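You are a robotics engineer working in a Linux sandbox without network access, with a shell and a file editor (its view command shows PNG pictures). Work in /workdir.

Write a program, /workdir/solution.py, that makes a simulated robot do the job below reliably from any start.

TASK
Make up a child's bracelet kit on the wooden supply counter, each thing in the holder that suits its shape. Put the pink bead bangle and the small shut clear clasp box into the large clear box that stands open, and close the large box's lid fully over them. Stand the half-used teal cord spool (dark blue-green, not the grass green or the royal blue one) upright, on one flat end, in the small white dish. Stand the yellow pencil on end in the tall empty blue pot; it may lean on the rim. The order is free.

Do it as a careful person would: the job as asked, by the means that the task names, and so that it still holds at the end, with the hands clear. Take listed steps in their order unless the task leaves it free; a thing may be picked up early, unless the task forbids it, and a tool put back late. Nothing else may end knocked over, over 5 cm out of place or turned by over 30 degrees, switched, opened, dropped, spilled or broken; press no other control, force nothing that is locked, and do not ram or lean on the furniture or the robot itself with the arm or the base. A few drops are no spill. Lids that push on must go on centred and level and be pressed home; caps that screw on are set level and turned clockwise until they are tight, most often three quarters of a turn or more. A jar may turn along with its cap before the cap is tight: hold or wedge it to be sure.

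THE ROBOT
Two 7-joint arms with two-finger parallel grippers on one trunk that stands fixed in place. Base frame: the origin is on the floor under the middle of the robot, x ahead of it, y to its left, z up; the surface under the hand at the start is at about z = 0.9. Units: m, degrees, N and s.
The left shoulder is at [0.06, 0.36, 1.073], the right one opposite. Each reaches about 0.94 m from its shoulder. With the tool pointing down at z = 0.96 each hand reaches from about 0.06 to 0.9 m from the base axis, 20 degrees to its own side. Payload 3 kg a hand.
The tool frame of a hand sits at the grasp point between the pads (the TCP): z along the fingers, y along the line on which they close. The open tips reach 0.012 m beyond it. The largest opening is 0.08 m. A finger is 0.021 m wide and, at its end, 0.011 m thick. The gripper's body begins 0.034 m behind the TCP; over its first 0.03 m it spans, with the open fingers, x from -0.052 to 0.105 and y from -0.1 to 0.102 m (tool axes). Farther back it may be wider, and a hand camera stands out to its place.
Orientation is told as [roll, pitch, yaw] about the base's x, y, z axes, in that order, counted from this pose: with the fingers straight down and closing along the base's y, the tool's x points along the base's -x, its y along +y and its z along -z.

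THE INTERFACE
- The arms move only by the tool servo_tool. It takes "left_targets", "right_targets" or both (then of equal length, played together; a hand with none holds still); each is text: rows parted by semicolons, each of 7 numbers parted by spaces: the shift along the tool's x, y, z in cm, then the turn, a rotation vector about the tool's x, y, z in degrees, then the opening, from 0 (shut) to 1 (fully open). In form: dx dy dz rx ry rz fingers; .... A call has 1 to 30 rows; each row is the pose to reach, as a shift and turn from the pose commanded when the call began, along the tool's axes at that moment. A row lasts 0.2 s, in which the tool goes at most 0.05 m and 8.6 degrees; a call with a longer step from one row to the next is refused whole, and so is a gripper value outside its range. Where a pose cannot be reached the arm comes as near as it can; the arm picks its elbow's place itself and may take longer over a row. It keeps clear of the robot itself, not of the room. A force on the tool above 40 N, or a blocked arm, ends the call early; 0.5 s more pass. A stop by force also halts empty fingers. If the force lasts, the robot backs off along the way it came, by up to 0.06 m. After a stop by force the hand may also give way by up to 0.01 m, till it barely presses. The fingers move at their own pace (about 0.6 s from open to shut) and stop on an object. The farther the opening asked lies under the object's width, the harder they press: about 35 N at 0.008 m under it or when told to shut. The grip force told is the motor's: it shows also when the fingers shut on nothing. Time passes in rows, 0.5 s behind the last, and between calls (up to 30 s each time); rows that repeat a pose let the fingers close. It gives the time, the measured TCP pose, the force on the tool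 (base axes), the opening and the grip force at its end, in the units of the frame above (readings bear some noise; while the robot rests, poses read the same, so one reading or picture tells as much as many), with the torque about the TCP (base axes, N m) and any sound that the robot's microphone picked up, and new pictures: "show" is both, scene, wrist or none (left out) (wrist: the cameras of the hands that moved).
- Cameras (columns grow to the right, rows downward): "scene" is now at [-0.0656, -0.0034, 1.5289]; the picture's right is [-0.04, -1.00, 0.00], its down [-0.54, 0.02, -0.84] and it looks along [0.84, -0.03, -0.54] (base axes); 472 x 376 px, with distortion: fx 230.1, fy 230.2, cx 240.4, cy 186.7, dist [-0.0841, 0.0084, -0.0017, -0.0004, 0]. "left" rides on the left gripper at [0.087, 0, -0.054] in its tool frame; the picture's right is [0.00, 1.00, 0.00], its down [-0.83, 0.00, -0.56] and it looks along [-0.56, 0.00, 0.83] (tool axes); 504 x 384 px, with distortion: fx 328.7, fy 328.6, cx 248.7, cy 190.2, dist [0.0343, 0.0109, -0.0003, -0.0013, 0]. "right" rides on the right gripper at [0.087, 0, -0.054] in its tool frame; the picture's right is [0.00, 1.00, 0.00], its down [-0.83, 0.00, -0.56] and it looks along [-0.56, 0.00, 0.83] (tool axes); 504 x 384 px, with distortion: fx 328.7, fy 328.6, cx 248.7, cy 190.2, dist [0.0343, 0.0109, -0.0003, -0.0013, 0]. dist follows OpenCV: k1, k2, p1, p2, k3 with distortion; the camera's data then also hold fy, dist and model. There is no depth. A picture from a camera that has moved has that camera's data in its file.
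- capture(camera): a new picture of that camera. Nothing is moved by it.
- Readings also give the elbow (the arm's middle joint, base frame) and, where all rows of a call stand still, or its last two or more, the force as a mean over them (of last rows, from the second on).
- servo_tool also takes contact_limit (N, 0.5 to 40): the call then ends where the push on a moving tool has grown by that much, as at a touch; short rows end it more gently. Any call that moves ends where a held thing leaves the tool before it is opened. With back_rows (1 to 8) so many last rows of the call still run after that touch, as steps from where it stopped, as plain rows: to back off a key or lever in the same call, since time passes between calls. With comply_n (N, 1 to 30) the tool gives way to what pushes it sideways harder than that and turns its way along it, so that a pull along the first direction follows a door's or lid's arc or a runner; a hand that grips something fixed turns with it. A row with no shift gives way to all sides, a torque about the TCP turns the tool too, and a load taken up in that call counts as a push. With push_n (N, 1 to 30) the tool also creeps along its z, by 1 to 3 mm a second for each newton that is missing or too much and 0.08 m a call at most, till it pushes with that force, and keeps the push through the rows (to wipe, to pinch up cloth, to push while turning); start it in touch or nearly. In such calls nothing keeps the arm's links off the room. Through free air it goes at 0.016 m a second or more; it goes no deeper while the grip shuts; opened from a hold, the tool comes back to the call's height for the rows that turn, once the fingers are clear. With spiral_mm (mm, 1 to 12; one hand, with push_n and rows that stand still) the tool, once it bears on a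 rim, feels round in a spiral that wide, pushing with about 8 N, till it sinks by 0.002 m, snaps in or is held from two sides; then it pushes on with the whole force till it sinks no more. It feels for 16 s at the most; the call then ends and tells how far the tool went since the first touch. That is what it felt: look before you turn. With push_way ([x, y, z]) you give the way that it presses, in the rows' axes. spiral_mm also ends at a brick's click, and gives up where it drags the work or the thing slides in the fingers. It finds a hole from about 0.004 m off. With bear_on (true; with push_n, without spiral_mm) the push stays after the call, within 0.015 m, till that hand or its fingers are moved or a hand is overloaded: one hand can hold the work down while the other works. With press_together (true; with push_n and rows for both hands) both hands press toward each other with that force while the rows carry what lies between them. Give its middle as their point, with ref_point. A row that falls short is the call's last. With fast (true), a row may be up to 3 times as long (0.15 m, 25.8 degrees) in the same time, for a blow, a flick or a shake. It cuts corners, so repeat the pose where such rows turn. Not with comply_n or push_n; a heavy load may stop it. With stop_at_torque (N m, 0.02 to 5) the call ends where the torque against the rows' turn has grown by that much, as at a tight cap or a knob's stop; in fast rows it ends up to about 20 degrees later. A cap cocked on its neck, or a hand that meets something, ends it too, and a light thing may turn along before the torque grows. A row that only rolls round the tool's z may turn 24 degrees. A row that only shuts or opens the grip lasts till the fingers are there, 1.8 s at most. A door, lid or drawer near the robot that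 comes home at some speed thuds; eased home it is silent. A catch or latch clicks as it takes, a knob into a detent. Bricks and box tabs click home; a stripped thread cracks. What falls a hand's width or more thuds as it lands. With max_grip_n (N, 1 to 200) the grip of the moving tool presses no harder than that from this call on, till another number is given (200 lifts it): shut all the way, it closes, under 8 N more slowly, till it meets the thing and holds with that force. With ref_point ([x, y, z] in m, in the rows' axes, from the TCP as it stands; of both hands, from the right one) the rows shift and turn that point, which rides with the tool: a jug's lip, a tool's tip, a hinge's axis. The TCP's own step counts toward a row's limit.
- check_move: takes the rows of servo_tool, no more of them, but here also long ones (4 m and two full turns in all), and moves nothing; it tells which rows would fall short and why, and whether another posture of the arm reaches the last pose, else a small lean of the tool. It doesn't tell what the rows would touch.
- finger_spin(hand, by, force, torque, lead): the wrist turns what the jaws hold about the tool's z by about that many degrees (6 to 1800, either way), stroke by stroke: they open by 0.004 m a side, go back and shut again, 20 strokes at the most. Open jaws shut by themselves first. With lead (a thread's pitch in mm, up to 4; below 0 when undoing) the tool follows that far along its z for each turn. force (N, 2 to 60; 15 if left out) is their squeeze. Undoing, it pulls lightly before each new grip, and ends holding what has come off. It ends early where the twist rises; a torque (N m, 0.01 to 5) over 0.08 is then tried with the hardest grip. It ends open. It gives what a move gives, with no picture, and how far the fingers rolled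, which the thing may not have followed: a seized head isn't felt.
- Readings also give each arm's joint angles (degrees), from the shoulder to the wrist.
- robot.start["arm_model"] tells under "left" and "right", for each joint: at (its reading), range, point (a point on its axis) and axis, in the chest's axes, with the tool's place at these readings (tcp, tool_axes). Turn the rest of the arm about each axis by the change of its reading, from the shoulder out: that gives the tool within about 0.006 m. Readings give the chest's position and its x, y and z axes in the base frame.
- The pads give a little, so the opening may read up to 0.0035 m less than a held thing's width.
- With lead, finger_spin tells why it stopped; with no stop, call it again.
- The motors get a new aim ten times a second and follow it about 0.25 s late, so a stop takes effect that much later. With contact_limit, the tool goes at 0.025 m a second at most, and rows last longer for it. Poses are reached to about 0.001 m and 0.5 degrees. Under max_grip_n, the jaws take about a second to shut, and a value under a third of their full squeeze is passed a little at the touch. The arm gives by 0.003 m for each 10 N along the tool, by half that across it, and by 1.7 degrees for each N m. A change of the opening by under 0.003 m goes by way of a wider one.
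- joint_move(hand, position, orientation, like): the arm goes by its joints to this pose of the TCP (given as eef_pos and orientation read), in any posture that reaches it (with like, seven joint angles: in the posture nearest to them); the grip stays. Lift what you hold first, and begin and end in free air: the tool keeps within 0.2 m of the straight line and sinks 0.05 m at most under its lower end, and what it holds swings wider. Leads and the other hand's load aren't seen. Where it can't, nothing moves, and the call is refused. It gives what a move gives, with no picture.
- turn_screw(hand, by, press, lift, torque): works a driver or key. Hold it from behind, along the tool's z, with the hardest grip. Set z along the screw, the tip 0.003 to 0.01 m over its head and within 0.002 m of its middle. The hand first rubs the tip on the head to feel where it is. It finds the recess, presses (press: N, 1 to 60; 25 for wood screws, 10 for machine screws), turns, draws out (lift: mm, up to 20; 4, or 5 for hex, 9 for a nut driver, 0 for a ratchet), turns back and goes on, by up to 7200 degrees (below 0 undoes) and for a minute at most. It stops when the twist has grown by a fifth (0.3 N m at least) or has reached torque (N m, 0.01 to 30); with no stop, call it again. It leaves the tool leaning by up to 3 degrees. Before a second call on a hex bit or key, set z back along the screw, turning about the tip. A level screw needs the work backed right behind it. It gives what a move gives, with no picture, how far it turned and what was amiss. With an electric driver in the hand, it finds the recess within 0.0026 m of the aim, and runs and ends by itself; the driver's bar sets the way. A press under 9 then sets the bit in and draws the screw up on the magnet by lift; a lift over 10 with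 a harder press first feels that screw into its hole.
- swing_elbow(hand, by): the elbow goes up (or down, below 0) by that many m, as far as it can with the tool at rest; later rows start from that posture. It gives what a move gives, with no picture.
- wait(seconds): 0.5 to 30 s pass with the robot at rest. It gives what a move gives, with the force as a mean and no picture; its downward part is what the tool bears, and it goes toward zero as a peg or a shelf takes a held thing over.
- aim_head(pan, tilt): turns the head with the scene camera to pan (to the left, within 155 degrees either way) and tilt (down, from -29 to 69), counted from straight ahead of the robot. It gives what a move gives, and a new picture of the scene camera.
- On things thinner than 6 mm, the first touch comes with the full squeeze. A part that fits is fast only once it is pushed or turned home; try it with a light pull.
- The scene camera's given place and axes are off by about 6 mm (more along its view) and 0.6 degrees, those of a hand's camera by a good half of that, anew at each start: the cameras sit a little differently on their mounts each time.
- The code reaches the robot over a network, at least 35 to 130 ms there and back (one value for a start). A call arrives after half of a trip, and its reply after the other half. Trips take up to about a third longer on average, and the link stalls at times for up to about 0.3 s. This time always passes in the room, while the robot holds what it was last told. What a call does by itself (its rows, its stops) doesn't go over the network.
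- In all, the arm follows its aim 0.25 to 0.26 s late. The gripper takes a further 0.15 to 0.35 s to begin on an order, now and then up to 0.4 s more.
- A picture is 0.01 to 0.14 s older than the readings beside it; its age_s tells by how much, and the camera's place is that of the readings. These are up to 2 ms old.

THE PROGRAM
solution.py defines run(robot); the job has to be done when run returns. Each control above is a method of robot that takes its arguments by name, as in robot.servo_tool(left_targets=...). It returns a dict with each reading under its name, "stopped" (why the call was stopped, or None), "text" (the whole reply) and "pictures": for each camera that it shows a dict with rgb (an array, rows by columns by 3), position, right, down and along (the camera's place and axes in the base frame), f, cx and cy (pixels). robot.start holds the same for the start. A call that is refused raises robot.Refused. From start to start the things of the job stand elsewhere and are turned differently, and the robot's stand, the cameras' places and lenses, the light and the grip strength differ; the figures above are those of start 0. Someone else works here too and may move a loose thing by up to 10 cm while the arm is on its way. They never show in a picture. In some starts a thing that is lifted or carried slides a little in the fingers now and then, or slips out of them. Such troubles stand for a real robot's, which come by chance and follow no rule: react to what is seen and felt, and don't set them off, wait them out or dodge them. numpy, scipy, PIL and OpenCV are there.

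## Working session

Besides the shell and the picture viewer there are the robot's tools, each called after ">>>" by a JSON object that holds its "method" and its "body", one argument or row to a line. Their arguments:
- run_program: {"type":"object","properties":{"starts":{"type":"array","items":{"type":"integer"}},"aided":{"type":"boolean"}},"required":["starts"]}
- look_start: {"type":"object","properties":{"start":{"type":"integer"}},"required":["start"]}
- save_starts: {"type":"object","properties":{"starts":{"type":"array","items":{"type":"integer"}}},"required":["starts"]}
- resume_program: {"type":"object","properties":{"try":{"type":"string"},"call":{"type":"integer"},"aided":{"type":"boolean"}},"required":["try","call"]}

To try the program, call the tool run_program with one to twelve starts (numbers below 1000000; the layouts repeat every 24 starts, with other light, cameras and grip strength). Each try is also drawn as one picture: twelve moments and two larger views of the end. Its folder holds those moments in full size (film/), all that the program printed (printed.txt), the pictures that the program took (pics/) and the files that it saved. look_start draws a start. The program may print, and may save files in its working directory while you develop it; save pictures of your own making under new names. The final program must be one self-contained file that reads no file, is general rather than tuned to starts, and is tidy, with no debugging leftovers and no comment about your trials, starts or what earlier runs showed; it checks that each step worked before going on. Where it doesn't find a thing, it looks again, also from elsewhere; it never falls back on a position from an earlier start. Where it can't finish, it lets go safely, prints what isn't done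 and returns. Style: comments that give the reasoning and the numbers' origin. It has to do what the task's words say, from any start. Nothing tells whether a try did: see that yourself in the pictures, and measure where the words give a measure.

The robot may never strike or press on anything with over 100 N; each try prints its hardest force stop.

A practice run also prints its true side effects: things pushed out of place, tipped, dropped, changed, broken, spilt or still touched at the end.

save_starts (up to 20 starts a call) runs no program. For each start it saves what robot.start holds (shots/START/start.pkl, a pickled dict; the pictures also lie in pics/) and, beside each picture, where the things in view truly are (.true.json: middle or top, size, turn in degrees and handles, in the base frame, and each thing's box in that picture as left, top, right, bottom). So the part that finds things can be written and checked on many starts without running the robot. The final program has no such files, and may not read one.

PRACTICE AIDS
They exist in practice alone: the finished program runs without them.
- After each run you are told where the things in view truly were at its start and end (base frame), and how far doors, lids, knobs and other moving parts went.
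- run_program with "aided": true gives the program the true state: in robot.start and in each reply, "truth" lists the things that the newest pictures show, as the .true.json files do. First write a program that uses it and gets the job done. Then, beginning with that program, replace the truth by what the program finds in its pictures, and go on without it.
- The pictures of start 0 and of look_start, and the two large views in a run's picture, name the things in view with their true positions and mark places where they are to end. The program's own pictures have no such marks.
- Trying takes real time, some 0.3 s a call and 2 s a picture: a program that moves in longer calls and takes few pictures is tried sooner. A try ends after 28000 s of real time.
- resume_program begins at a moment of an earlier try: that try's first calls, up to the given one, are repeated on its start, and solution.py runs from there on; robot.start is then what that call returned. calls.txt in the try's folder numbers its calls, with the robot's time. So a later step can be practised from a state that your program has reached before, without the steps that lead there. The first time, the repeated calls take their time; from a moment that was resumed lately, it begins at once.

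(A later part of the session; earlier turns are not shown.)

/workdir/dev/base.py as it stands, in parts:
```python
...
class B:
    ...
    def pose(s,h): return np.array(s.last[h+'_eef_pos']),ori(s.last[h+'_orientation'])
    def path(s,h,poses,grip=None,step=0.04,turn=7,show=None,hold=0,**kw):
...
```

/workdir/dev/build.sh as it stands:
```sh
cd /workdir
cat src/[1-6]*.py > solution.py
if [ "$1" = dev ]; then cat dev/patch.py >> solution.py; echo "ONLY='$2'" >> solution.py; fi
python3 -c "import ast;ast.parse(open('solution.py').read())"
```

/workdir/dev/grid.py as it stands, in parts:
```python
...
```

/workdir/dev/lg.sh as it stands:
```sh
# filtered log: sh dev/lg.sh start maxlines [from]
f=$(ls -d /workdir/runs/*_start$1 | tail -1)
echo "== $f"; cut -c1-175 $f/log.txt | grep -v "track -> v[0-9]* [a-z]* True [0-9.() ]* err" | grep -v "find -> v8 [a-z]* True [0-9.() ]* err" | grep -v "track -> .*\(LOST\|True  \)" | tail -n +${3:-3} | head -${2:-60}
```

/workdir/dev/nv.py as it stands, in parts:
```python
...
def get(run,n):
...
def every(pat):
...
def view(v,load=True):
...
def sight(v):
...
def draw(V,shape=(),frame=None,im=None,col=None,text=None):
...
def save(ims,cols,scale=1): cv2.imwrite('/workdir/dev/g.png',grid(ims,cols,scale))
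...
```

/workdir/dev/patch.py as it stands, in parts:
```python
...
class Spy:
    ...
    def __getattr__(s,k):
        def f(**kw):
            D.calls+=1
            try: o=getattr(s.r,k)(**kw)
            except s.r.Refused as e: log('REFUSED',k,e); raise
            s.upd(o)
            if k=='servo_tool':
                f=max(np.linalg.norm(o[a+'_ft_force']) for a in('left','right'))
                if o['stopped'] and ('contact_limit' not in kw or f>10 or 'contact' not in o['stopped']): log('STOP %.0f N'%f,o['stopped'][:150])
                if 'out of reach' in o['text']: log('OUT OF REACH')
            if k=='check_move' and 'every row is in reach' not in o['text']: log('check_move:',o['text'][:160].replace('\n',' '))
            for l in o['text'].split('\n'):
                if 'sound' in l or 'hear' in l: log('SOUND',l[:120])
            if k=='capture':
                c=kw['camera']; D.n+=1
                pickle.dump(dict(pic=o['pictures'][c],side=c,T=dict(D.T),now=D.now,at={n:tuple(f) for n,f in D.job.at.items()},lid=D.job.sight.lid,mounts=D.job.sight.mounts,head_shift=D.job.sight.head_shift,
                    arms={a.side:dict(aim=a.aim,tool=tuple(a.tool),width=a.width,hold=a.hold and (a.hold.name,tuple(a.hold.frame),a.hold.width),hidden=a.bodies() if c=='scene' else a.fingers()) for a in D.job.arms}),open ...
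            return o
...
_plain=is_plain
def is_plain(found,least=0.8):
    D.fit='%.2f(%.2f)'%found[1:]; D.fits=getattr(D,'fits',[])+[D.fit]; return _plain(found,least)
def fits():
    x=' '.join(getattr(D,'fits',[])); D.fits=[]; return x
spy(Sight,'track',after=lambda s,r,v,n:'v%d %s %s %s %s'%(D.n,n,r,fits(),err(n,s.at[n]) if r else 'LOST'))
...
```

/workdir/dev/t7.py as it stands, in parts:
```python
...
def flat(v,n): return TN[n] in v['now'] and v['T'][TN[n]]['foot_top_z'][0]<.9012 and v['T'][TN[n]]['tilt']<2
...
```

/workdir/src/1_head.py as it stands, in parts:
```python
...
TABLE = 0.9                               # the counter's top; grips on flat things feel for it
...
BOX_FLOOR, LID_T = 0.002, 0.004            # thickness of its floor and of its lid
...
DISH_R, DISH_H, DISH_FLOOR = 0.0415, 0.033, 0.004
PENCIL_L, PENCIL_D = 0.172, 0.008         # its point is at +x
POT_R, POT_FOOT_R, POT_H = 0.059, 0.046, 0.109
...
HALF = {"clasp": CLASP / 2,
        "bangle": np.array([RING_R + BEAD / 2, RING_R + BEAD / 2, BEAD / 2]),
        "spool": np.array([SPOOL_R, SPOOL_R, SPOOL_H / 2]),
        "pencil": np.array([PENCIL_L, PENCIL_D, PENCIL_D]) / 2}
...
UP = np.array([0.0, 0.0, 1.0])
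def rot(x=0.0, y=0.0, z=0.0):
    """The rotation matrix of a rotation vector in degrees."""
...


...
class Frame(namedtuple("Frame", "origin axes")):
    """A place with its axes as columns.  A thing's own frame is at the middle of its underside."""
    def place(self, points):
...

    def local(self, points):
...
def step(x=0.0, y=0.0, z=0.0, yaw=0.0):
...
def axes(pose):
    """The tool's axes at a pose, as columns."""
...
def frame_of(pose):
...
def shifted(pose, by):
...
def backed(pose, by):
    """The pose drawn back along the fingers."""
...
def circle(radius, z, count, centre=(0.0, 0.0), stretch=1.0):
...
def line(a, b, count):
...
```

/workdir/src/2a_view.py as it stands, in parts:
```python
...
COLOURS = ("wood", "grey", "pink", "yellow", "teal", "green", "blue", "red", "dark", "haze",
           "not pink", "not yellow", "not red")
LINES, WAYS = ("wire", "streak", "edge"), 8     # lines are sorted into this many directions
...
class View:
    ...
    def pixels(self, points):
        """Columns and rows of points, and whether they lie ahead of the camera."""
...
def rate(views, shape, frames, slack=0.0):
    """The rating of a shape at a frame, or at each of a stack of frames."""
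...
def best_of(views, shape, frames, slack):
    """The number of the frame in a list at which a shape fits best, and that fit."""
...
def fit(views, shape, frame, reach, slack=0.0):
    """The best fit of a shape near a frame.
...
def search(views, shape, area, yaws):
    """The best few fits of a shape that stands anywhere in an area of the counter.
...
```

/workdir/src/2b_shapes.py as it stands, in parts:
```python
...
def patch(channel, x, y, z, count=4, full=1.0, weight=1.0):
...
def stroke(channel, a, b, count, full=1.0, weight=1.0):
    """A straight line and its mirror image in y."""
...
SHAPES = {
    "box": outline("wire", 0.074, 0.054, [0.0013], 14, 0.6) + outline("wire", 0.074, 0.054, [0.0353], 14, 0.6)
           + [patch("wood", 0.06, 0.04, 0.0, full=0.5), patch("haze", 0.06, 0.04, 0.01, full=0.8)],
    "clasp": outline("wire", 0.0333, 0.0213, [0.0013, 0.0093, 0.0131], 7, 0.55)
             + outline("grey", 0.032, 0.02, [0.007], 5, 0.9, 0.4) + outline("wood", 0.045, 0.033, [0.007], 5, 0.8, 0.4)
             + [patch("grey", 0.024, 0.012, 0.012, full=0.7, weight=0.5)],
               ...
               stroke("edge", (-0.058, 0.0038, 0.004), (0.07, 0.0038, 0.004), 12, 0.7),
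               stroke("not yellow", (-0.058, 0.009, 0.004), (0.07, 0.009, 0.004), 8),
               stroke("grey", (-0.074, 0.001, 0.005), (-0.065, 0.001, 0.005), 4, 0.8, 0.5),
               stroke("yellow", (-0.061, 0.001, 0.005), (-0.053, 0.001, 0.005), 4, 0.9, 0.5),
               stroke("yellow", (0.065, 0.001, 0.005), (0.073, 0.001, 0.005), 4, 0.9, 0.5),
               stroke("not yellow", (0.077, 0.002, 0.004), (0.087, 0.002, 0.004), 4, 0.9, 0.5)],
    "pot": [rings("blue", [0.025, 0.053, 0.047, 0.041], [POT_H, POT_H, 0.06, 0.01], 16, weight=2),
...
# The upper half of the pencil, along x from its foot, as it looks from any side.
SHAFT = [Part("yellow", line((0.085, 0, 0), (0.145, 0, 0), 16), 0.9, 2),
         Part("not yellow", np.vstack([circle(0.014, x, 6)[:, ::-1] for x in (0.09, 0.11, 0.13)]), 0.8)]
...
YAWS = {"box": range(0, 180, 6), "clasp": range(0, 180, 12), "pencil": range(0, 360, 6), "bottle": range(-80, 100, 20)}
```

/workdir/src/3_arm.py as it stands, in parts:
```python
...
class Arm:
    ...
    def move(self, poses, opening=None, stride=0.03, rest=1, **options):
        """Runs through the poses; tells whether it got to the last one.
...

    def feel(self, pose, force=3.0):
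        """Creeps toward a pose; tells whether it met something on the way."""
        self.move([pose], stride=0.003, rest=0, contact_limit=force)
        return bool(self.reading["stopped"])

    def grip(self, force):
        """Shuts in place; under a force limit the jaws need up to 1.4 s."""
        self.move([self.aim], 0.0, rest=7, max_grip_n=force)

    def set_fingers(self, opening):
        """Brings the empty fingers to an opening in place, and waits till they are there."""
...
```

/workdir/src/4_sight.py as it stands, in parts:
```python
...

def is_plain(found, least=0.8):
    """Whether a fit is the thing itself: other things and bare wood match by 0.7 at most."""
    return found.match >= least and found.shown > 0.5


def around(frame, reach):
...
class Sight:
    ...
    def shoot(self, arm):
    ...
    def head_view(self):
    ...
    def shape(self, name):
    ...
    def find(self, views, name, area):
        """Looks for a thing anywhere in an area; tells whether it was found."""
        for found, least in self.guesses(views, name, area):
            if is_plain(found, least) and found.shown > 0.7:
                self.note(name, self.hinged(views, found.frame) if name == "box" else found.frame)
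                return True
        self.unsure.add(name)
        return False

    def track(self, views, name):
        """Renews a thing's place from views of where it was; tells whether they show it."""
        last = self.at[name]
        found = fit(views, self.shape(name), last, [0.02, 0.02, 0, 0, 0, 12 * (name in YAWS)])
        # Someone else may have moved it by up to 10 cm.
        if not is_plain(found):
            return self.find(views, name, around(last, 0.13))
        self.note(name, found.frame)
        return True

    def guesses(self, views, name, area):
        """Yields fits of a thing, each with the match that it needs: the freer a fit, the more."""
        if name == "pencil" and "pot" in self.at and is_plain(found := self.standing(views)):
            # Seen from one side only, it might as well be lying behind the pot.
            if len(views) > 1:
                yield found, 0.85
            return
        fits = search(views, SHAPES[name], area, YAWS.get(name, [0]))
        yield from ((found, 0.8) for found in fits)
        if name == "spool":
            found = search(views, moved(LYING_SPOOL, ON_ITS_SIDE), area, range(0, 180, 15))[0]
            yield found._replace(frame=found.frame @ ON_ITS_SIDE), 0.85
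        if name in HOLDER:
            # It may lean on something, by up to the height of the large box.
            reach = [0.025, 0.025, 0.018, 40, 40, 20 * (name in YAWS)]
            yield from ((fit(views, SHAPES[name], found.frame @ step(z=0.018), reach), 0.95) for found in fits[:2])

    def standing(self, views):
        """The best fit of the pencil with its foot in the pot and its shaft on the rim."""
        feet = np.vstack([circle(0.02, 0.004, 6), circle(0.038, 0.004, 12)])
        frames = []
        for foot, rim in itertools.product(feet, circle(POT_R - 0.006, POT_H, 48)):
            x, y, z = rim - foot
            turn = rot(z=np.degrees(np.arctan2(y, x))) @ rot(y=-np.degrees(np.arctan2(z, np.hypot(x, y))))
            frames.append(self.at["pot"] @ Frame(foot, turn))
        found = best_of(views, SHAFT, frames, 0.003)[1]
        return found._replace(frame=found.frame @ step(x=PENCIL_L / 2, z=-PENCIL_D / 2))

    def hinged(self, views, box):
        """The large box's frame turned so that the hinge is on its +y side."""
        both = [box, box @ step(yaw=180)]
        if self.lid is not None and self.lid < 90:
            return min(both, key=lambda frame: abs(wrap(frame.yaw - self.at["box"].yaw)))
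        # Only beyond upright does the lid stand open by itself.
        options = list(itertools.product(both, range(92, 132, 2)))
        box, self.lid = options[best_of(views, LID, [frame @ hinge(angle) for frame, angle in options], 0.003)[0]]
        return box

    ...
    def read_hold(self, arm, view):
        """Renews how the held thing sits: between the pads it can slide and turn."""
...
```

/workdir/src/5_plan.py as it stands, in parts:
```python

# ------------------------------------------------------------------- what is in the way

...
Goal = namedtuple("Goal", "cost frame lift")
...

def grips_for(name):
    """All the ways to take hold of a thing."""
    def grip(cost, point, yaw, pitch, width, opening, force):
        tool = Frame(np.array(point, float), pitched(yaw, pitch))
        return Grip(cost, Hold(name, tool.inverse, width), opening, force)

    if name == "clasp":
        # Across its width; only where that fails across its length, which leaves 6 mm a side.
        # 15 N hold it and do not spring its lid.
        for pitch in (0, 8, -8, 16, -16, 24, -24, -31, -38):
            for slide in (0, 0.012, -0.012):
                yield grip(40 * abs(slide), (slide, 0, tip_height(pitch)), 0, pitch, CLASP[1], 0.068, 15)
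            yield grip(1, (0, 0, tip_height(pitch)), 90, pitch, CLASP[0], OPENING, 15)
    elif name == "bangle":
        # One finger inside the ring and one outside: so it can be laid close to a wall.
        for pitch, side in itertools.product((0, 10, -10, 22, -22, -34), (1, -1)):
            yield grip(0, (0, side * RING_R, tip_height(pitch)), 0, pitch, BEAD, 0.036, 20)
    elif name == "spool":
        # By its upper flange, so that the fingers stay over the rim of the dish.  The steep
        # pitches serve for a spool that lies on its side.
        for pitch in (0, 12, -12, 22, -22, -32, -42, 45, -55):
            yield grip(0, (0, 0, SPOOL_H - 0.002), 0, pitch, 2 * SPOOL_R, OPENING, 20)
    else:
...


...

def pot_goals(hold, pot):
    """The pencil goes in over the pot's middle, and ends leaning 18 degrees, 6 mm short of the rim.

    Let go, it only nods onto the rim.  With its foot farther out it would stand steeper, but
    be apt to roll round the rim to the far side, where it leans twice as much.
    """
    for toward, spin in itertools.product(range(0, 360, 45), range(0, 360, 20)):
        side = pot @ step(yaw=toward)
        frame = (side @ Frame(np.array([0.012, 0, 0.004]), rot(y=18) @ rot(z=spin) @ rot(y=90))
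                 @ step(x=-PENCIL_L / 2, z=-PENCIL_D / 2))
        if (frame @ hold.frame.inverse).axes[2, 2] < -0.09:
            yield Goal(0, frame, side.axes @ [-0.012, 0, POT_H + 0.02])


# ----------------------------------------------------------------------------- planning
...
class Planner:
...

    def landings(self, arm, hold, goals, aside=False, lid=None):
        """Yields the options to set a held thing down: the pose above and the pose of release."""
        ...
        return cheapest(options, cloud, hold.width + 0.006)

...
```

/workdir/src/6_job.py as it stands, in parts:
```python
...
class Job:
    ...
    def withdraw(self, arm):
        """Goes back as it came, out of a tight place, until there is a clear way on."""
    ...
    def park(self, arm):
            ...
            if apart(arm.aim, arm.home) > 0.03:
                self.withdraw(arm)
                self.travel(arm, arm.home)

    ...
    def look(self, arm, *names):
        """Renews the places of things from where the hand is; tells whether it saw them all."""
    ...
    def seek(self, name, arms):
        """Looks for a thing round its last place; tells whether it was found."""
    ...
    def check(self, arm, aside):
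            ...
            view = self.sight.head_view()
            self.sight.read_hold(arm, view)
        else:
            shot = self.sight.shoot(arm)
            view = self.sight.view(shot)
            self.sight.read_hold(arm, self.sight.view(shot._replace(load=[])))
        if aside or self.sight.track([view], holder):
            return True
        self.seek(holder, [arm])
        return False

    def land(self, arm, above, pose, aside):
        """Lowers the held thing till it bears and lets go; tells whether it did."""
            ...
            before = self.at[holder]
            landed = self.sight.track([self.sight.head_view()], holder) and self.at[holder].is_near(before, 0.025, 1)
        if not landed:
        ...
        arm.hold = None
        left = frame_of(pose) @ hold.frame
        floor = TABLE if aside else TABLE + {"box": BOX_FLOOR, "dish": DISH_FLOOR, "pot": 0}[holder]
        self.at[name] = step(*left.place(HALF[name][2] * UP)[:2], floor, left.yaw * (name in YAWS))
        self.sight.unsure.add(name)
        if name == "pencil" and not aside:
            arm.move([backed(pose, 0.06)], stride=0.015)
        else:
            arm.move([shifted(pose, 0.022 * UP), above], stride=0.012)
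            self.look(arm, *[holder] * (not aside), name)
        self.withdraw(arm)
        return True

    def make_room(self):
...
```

View /workdir/dev/g.png

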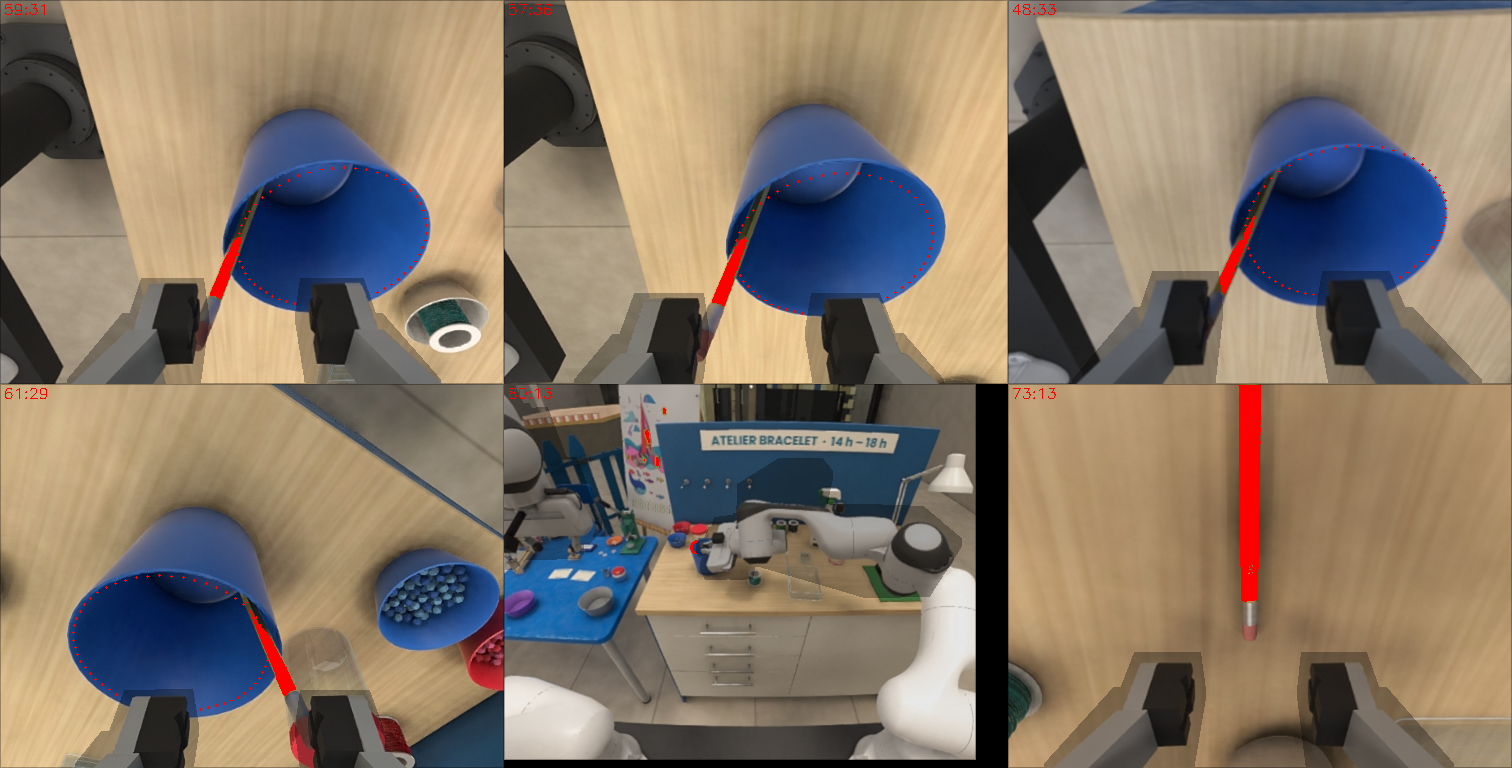

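```bash
cd /workdir; cat > dev/ed.py <<'E'
def sub(f,a,b):
    f='/workdir/src/'+[x for x in __import__('os').listdir('/workdir/src') if x.startswith(f)][0]
    s=open(f).read(); assert s.count(a)==1,(f,a,s.count(a)); open(f,'w').write(s.replace(a,b))
def between(f,a,b,new):
    f='/workdir/src/'+[x for x in __import__('os').listdir('/workdir/src') if x.startswith(f)][0]
    s=open(f).read(); assert s.count(a)==1,(f,a,s.count(a)); i=s.index(a); j=s.index(b,i) if b else len(s); open(f,'w').write(s[:i]+new+s[j:])
E
python3 - <<'E'
import sys; sys.path.insert(0,'/workdir/dev')
from ed import *
between('5','def pot_goals','# ------------------','''def pot_goals(hold, pot):
    """The pencil goes in over the pot's middle, and ends leaning 11 degrees, 6 mm short of the rim.

    Let go, it only nods onto the rim, and stands too steep for its foot to slide away.
    """
    for toward, spin in itertools.product(range(0, 360, 45), range(0, 360, 20)):
        side = pot @ step(yaw=toward)
        frame = (side @ Frame(np.array([0.026, 0, 0.004]), rot(y=11) @ rot(z=spin) @ rot(y=90))
                 @ step(x=-PENCIL_L / 2, z=-PENCIL_D / 2))
        if (frame @ hold.frame.inverse).axes[2, 2] < -0.09:
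            yield Goal(0, frame, side.axes @ [-0.026, 0, POT_H + 0.02])


''')
between('6','        left = frame_of(pose) @ hold.frame','        self.withdraw(arm)\n        return True','''        left = frame_of(pose) @ hold.frame
        self.sight.unsure.add(name)
        if name == "pencil" and not aside:
            self.at[name] = left
            arm.move([backed(pose, 0.06)], stride=0.015)
        else:
            # A thing that has landed tipped settles flat.
            floor = TABLE + (0 if aside else BOX_FLOOR if holder == "box" else DISH_FLOOR)
            self.at[name] = step(*left.place(HALF[name][2] * UP)[:2], floor, left.yaw * (name in YAWS))
            arm.move([shifted(pose, 0.022 * UP), above], stride=0.012)
            self.look(arm, *[holder] * (not aside), name)
''')
sub('4','''        # Someone else may have moved it by up to 10 cm.
        if not is_plain(found):
''','''        # Someone else may have moved it by up to 10 cm; a pencil that was let go may stand or lie.
        if not is_plain(found) or (name == "pencil" and name in self.unsure):
''')
between('4','    def standing','    def hinged','''    def standing(self, views):
        """The best fit of the pencil with its foot in the pot and its shaft on the rim."""
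        pot, frames = fit(views, SHAPES["pot"], self.at["pot"], [0.015, 0.015, 0, 0, 0, 0]).frame, []
        feet = np.vstack([circle(0.024, 0.004, 8), circle(0.042, 0.004, 16)])
        for foot, rim in itertools.product(feet, circle(POT_R - 0.006, POT_H, 48)):
            x, y, z = rim - foot
            turn = rot(z=np.degrees(np.arctan2(y, x))) @ rot(y=-np.degrees(np.arctan2(z, np.hypot(x, y))))
            frames.append(pot @ Frame(foot, turn))
        found = fit(views, SHAFT, best_of(views, SHAFT, frames, 0.003)[1].frame, [0, 0.005, 0.005, 0, 3, 3])
        return found._replace(frame=found.frame @ step(x=PENCIL_L / 2, z=-PENCIL_D / 2))

''')
sub('2a','"not pink", "not yellow", "not red")','"not pink", "not yellow", "not blue", "not red")')
sub('2b','''               stroke("not yellow", (-0.058, 0.009, 0.004), (0.07, 0.009, 0.004), 8),
''','''               stroke("not yellow", (-0.058, 0.009, 0.004), (0.07, 0.009, 0.004), 8),
               stroke("not blue", (-0.058, 0.009, 0.004), (0.07, 0.009, 0.004), 8),
''')
sub('2b','line((0.085, 0, 0), (0.145, 0, 0), 16), 0.9, 2)','line((0.09, 0, 0), (0.142, 0, 0), 16), 0.9, 2)')
between('3','    def feel','    def grip','''    def feel(self, pose, force=3.0):
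        """Creeps toward a pose; tells whether it met something on the way.

        The knock at a touch grows with the speed: it goes as slowly as one call allows.
        """
        stride = np.clip(np.linalg.norm(pose[:3] - self.aim[:3]) / 29, 0.0015, 0.003)
        self.move([pose], stride=stride, rest=0, contact_limit=force)
        return bool(self.reading["stopped"])

''')
s=open('/workdir/dev/patch.py').read()
s=s.replace("or 'contact' not in o['stopped']","or 'as was asked' not in o['stopped']")
open('/workdir/dev/patch.py','w').write(s)
E
cat > dev/t.py <<'E'
from nv import *
import collections
for r in sorted(glob.glob('/workdir/runs/01[456]*')):
    vs=[v for v in every(r.split('/')[-1]) if v['side']!='scene' and 'pot' in v['at'] and not v['arm']['hold']]
    out=[];prev=None
    for v in vs[:70]:
        p=v['T'].get('pencil'); 
        V=view(v); c,rw,a=V.pixels(v['at']['pot'].place([[0,0,.1]]))
        if not(a[0] and 60<c[0]<440 and 30<rw[0]<330): continue
        S=sight(v); f=S.standing([V]); inpot=p['centre'][2]>.95
        if inpot or is_plain(f):
            two=S.standing([V,prev]) if prev is not None and inpot else None
            l=search([V],SHAPES['pencil'],around(v['at']['pot'],.13),YAWS['pencil'])
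            l=[x for x in l if x.shown>.7]
            out.append('%s%s %.2f/%.1f%s L%.2f'%('' if inpot else 'FALSE',v['id'].split(':')[1],f.match,f.shown,' 2:%.2f'%two.match if two else '',max([x.match for x in l]+[0])))
        prev=V if inpot else None
        if len(out)>4: break
    print(r[-7:],' | '.join(out),flush=True)
E
cd dev; OMP_NUM_THREADS=1 python3 t.py
```

```text
start48 33 1.06/1.0 L0.83 | 37 1.11/0.9 2:1.07 L0.80
start61 29 1.11/1.0 L0.91
start49 32 1.10/1.0 L0.87
start52 41 1.09/1.0 L0.64
start57 36 1.09/1.0 L0.79
start59 31 1.06/1.0 L0.74 | 32 0.94/0.9 2:0.98 L0.46 | 33 0.92/0.9 2:0.95 L0.40
start60 30 1.05/0.5 L0.45 | 31 0.88/1.0 2:0.64 L0.46
start68 33 1.09/1.0 L0.82
start72 13 1.06/1.0 L0.71 | 14 1.11/1.0 2:1.11 L0.92 | 17 1.05/0.5 2:0.81 L0.00 | 18 1.07/1.0 2:0.76 L0.46 | 19 1.11/1.0 2:1.09 L0.88
start73 18 1.10/1.0 L0.91 | 19 1.03/1.0 2:1.09 L0.95
start74 27 0.77/1.0 L0.49 | 28 0.36/1.0 2:0.62 L0.37 | 29 1.11/1.0 2:0.94 L0.85
start75 13 0.86/1.0 L0.69 | 14 1.10/1.0 2:0.94 L0.64 | 15 1.11/1.0 2:1.05 L0.89
start76 13 1.09/1.0 L0.67 | 14 1.11/1.0 2:1.10 L0.95
start77 
start78 13 1.05/0.5 L0.39 | 14 1.11/1.0 2:0.77 L0.70 | 15 1.08/1.0 2:1.10 L0.88
start79 13 1.11/1.0 L0.92 | 14 1.09/1.0 2:1.10 L0.56
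start80 14 1.11/1.0 L0.64 | 15 1.05/1.0 2:1.09 L0.29
start81 100 0.55/1.0 L0.34 | 101 1.07/1.0 2:0.79 L0.61 | 111 1.05/0.4 2:1.07 L0.00 | 112 1.05/0.4 2:1.05 L0.28 | 113 1.07/1.0 2:0.63 L0.45
```

```bash
cd /workdir; cat > dev/t.py <<'E'
from nv import *
ims=[]
for r,n in (('start74',27),('start74',28),('start81',100),('start60',30),('start60',31),('start78',13),('start75',13),('start72',17)):
    v=get(r,n); V=view(v); S=sight(v); f=S.standing([V]); t=v['T']['pencil']; print(r,n,f.match,f.frame.tilt,t['centre'],t['tilt'],t['yaw'])
    im=draw(V,SHAFT,f.frame@step(z=PENCIL_D/2)@step(x=-PENCIL_L/2),text=v['id'])
    ims.append(im)
save(ims,4,.9)
E
cd dev; python3 t.py
```

```text
start74 27 0.77105856 49.65220204920044 [0.675, 0.236, 0.969] 64 125.0
start74 28 0.35611612 57.59177246072205 [0.675, 0.236, 0.969] 64 125.0
start81 100 0.54653835 51.073837455478305 [0.672, 0.209, 0.969] 48 -42.0
start60 30 1.0540736 60.89490332675413 [0.672, 0.253, 0.968] 50 -100.0
start60 31 0.8836758 50.26633392443884 [0.672, 0.253, 0.968] 50 -100.0
start78 13 1.0538677 72.24241275744345 [0.747, 0.314, 0.969] 60 89.0
start75 13 0.85978436 82.51146598510532 [0.519, 0.293, 0.986] 70 -134.0
start72 17 1.0539677 71.57069153980639 [0.597, 0.284, 0.969] 111 18.0
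```

View /workdir/dev/g.png

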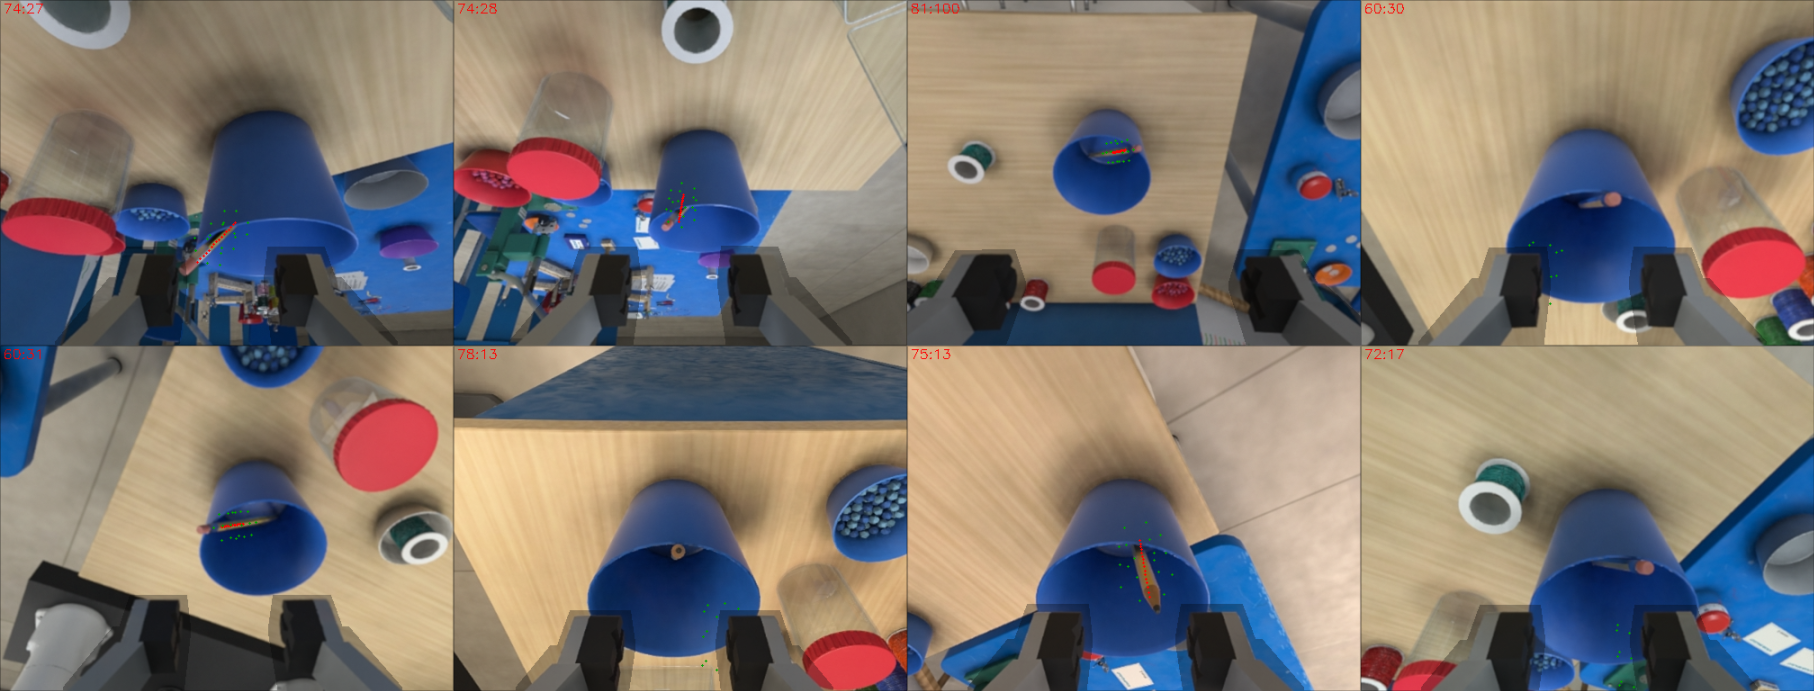

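```bash
cd /workdir; python3 - <<'E'
import sys; sys.path.insert(0,'/workdir/dev')
from ed import *
between('4','        if name == "pencil" and "pot" in self.at and is_plain(found :=','        fits = search(','''        if name == "pencil" and "pot" in self.at:
            # It takes two views that agree: from one side it might be lying behind the pot.
            # Those that have it end on tell nothing.
            telling = [view for view in views if is_plain(self.standing([view]), shown=0.7)]
            if len(telling) > 1:
                yield self.standing(telling), 0.8
            if telling and len(views) == 1:
                return
''')
sub('4','def is_plain(found, least=0.8):','def is_plain(found, least=0.8, shown=0.5):')
sub('4','return found.match >= least and found.shown > 0.5','return found.match >= least and found.shown > shown')
sub('4','if is_plain(found, least) and found.shown > 0.7:','if is_plain(found, least, shown=0.7):')
s=open('/workdir/dev/patch.py').read()
s=s.replace("def is_plain(found,least=0.8):","def is_plain(found,least=0.8,shown=0.5):").replace("_plain(found,least)","_plain(found,least,shown)")
s=s.replace("x=' '.join(getattr(D,'fits',[]))","x=' '.join([f for f in getattr(D,'fits',[]) if f[-5:-1]>'0.50'][:7])")
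open('/workdir/dev/patch.py','w').write(s)
E
sh dev/build.sh dev; sh dev/lg.sh 74 70 | cut -c1-150
```

```text
== /workdir/runs/016_start74
 20  26   choose -> pencil left  [   0.484    0.257    0.915 -105.207  -11.58     3.148] 
 23  48   ~~ pencil [0.467, 0.198, 0.904] [0.557, 0.179, 0.904] 73.0 108
 24  48    find -> v10 pencil True 0.18(0.97) 1.00(0.32) 1.05(0.78) err 1 5 °2 tilt 0/108 
 26  50   choose -> pencil left ASIDE [   0.547    0.141    0.913 -105.015    0.       0.   ] cpu 7
 28  60   track -> v11 pencil True 1.08(0.80) !! err 3 11 °0 tilt 0/108 
 32  65     STOP 1 N stopped in row 10 (left hand): the force on the tool changed by as much as was asked; the commanded pose now lies on the row's li
 32  65    feel -> True left 5.4 mm 
 35  70   take -> True w 0.0063 
 39  82   read_hold -> v13 0.00(0.00) slide [0. 0. 0.] turn [0. 0. 0.] err 4 -6 °0 tilt 0/111 
 41  83   land [   0.518   -0.201    0.913 -240.       0.       0.   ] ASIDE
 43  88     STOP 2 N stopped in row 17 (left hand): the force on the tool changed by as much as was asked; the commanded pose now lies on the row's li
 43  88    feel -> True left 3.8 mm 
 47  93   land -> True 
 50 107   choose -> pencil right  [  0.567  -0.285   0.916 -60.332  20.854  11.879] 
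 56 116     STOP 1 N stopped in row 10 (right hand): the force on the tool changed by as much as was asked; the commanded pose now lies on the row's l
 56 116    feel -> True left 4.8 mm 
 59 121   take -> True w 0.0054 
 63 131   read_hold -> v17 0.00(0.00) slide [0. 0. 0.] turn [0. 0. 0.] err -2 -1 °-5 tilt 81/72 
 65 132   land [  0.61    0.286   1.041  25.729  12.772 -74.694] 
 66 138    feel -> False left 0.4 mm 
 67 143     STOP 2 N stopped in row 22 (right hand): the force on the tool changed by as much as was asked; the commanded pose now lies on the row's l
 67 143    feel -> True left 4.3 mm 
 68 143     find -> v18 pot False 0.00(0.00) 0.98(0.49) 1.00(0.46) 0.75(0.51) 0.00(0.00) 0.00(0.00) 0.00(0.00) LOST 
 69 146   land -> False 
 73 154   read_hold -> v19 1.07(0.96) slide [-9. -5. 10.] turn [  4. -12.  -3.] err 5 4 °5 tilt 13/140 
 76 156   read_hold -> v20 0.71(0.97) slide [-9. -5. 10.] turn [  4. -12.  -3.] err 5 3 °4 tilt 0/143 
 78 158   land [  0.54   -0.22    0.916  86.141 -36.316   4.584] ASIDE
 80 163     STOP 1 N stopped in row 17 (right hand): the force on the tool changed by as much as was asked; the commanded pose now lies on the row's l
 80 163    feel -> True left 4.7 mm 
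 84 167    track -> v21 pencil True 0.86(0.97) !! err 1 13 °0 tilt 0/144 
 84 167   land -> True 
 84 167   seek pot
 92 182    check_move: right hand would fall short: row 11, 12 (row 11: the arm would meet the other arm; short by 0.04 m and 9.0 degrees; another pos
 93 182   choose -> pencil right  [  0.532  -0.33    0.916 -94.542  23.925  -1.901] 
 95 186   track -> v23 pencil True 1.08(0.80) !! err 0 11 °1 tilt 0/144 
 97 188   track -> v24 pencil True 1.08(0.80) !! err -0 12 °0 tilt 0/144 
 99 192     STOP 1 N stopped in row 10 (right hand): the force on the tool changed by as much as was asked; the commanded pose now lies on the row's l
 99 192    feel -> True left 4.7 mm 
102 197   take -> True w 0.0057 
106 206   read_hold -> v25 1.23(0.97) slide [0. 0. 0.] turn [0. 0. 0.] err -4 3 °2 tilt 87/77 
108 208   land [  0.702   0.201   1.042  43.223  62.083 -32.889] 
109 213    feel -> False left 1.1 mm 
110 218    feel -> False left 0.7 mm 
114 223    ~~ pencil [0.693, 0.228, 0.978] [0.675, 0.236, 0.969] 125.0 64
114 223   land -> True 
114 223   seek pencil
117 226     find -> v27 pencil False 0.15(0.97) 0.77(0.97) 1.01(0.40) 0.38(0.97) 0.36(0.97) 0.36(0.97) 0.00(0.00) 0.00(0.00) 1.00(0.44) 0.90(0.97) LOS
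120 229     find -> v28 pencil False 0.15(0.97) 0.38(0.97) 0.36(0.97) 0.34(0.97) 0.32(0.97) 0.31(0.97) 0.43(0.97) 0.48(0.97) LOST 
120 229     find -> v28 pencil False 0.13(1.00) 0.55(1.00) 0.36(1.00) 0.34(1.00) 0.33(1.00) 0.31(1.00) 0.30(1.00) 0.28(1.00) 0.80(1.00) 0.80(1.00) LOS
124 240    track -> v29 pencil True 0.95(0.97) !! err 36 -25 °8 tilt 0/64 
124 240   choose -> pencil NOPLAN 
124 240  bring -> !! pencil NOT DONE cpu 32
124 240   choose -> pencil NOPLAN 
124 240  bring -> !! pencil NOT DONE 
125 243  END cpu 48
```

```bash
cd /workdir; python3 - <<'E'
import sys; sys.path.insert(0,'/workdir/dev')
from ed import *
sub('2a','"not pink", "not yellow", "not blue", "not red")','"not grey", "not pink", "not yellow", "not blue", "not red")')
sub('2b','''               stroke("not yellow", (0.077, 0.002, 0.004), (0.087, 0.002, 0.004), 4, 0.9, 0.5)],''',
'''               stroke("not yellow", (0.077, 0.002, 0.004), (0.087, 0.002, 0.004), 4, 0.9, 0.5),
               stroke("not grey", (0.074, 0.001, 0.005), (0.081, 0.001, 0.005), 4, 0.9, 0.5)],''')
between('4','''        last = self.at[name]
        found = fit(views, self.shape(name), last''','        # Someone else may','''        last = self.at[name]
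        # The pencil's ends are told apart only from close by.
        starts = [last, last @ step(x=0.012, yaw=180)] if name == "pencil" else [last]
        found = max((fit(views, self.shape(name), start, [0.02, 0.02, 0, 0, 0, 12 * (name in YAWS)]) for start in starts),
                    key=lambda f: f.match * f.shown)
''')
sub('4','''    def guesses(self''','''    def watch_pot(self, view):
        """Renews the pot's place from the head's view; where an arm hides it, the last one has to do."""
        return rate([view], SHAPES["pot"], self.at["pot"])[1] < 0.6 or self.track([view], "pot")

    def guesses(self''')
between('6','''            self.sight.read_hold(arm, view)
        else:''','    def land','''            self.sight.read_hold(arm, view)
            there = aside or self.sight.watch_pot(view)
        else:
            shot = self.sight.shoot(arm)
            self.sight.read_hold(arm, self.sight.view(shot._replace(load=[])))
            there = aside or self.sight.track([self.sight.view(shot)], holder)
        if not there:
            self.seek(holder, [arm])
        return there

''')
sub('6','landed = self.sight.track([self.sight.head_view()], holder) and','landed = self.sight.watch_pot(self.sight.head_view()) and')
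E
cat > dev/t.py <<'E'
from nv import *
for r in sorted(glob.glob('/workdir/runs/01[456]*')):
    out=[]
    for v in list(every(r.split('/')[-1]))[8:45]:
        if v['side']=='scene' or v['arm']['hold'] or 'pencil' not in v['now'] or 'pencil' not in v['at']: continue
        p=v['T']['pencil']
        if p['centre'][2]>.91 or np.linalg.norm(v['arm']['aim'][:3]-p['centre'])>.13: continue
        V=view(v); S=sight(v); t=step(*p['centre'][:2],TABLE,p['yaw'])
        fs=[fit([V],SHAPES['pencil'],s,[.02,.02,0,0,0,12]) for s in (t,t@step(x=.012,yaw=180))]
        out.append(' '.join('%.2f/%.0f'%(f.match,1000*t.local(f.frame.origin)[0]) for f in fs))
    print(r[-7:],' | '.join(out[:6]),flush=True)
E
cd dev; OMP_NUM_THREADS=1 python3 t.py
```

```text
start48 1.04/1 0.86/14 | 1.07/-3 1.04/15 | 1.07/-3 1.04/12 | 1.06/-4 1.04/11
start61 1.02/-2 0.99/17 | 1.03/-3 1.00/15
start49 1.07/-0 1.04/18 | 1.06/-0 1.03/15
start52 1.01/-1 0.99/16 | 1.02/1 0.99/14
start57 1.07/-1 1.04/17 | 1.07/-2 1.04/16 | 1.07/-1 1.04/13 | 1.06/-3 1.04/15
start59 1.07/-1 1.04/17 | 1.07/-0 1.04/16
start60 1.05/-0 0.87/11 | 1.05/1 0.84/13 | 0.95/4 0.75/17
start68 1.03/1 0.93/-8 | 1.04/2 0.86/13
start72 1.07/-0 1.05/18 | 1.07/-1 1.03/15
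start73 1.07/-2 1.04/15 | 1.07/-4 1.03/14 | 1.07/-2 1.04/14 | 1.07/-3 1.04/11 | 1.06/-1 1.04/15
start74 1.05/-3 0.93/13 | 1.04/-6 1.01/16 | 1.07/-1 1.04/11 | 1.06/-2 1.04/15 | 1.06/-1 1.04/16 | 1.07/1 0.88/12
start75 1.07/-7 0.91/10 | 1.04/-5 0.90/11
start76 1.02/-1 1.01/16 | 1.04/-1 1.02/11
start77 1.08/3 0.86/18 | 1.08/4 0.85/18 | 1.08/3 0.86/18 | 1.06/3 0.84/19
start78 1.06/-3 0.86/25 | 1.04/-5 0.85/10
start79 1.05/-1 1.05/17 | 1.06/-2 1.03/15
start80 1.02/1 0.99/15 | 1.02/-1 0.99/16
start81 1.07/-2 1.04/16 | 1.07/-2 1.04/12 | 1.02/20 1.04/32 | 1.04/0 1.01/16
```

```bash
cd /workdir; python3 - <<'E'
import sys; sys.path.insert(0,'/workdir/dev')
from ed import *
between('4','''        last = self.at[name]
        # The pencil's ends''','        # Someone else may','''        last, reach = self.at[name], [0.02, 0.02, 0, 0, 0, 12 * (name in YAWS)]
        found = fit(views, self.shape(name), last, reach)
        if name == "pencil":
            # Its ends are told apart only from close by.  Its yellow part is 6 mm off its middle.
            other = fit(views, SHAPES[name], found.frame @ step(x=0.012, yaw=180), reach)
            found = other if other.match > found.match + 0.015 else found
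''')
E
sh dev/build.sh dev
```

```text
(no output)
```

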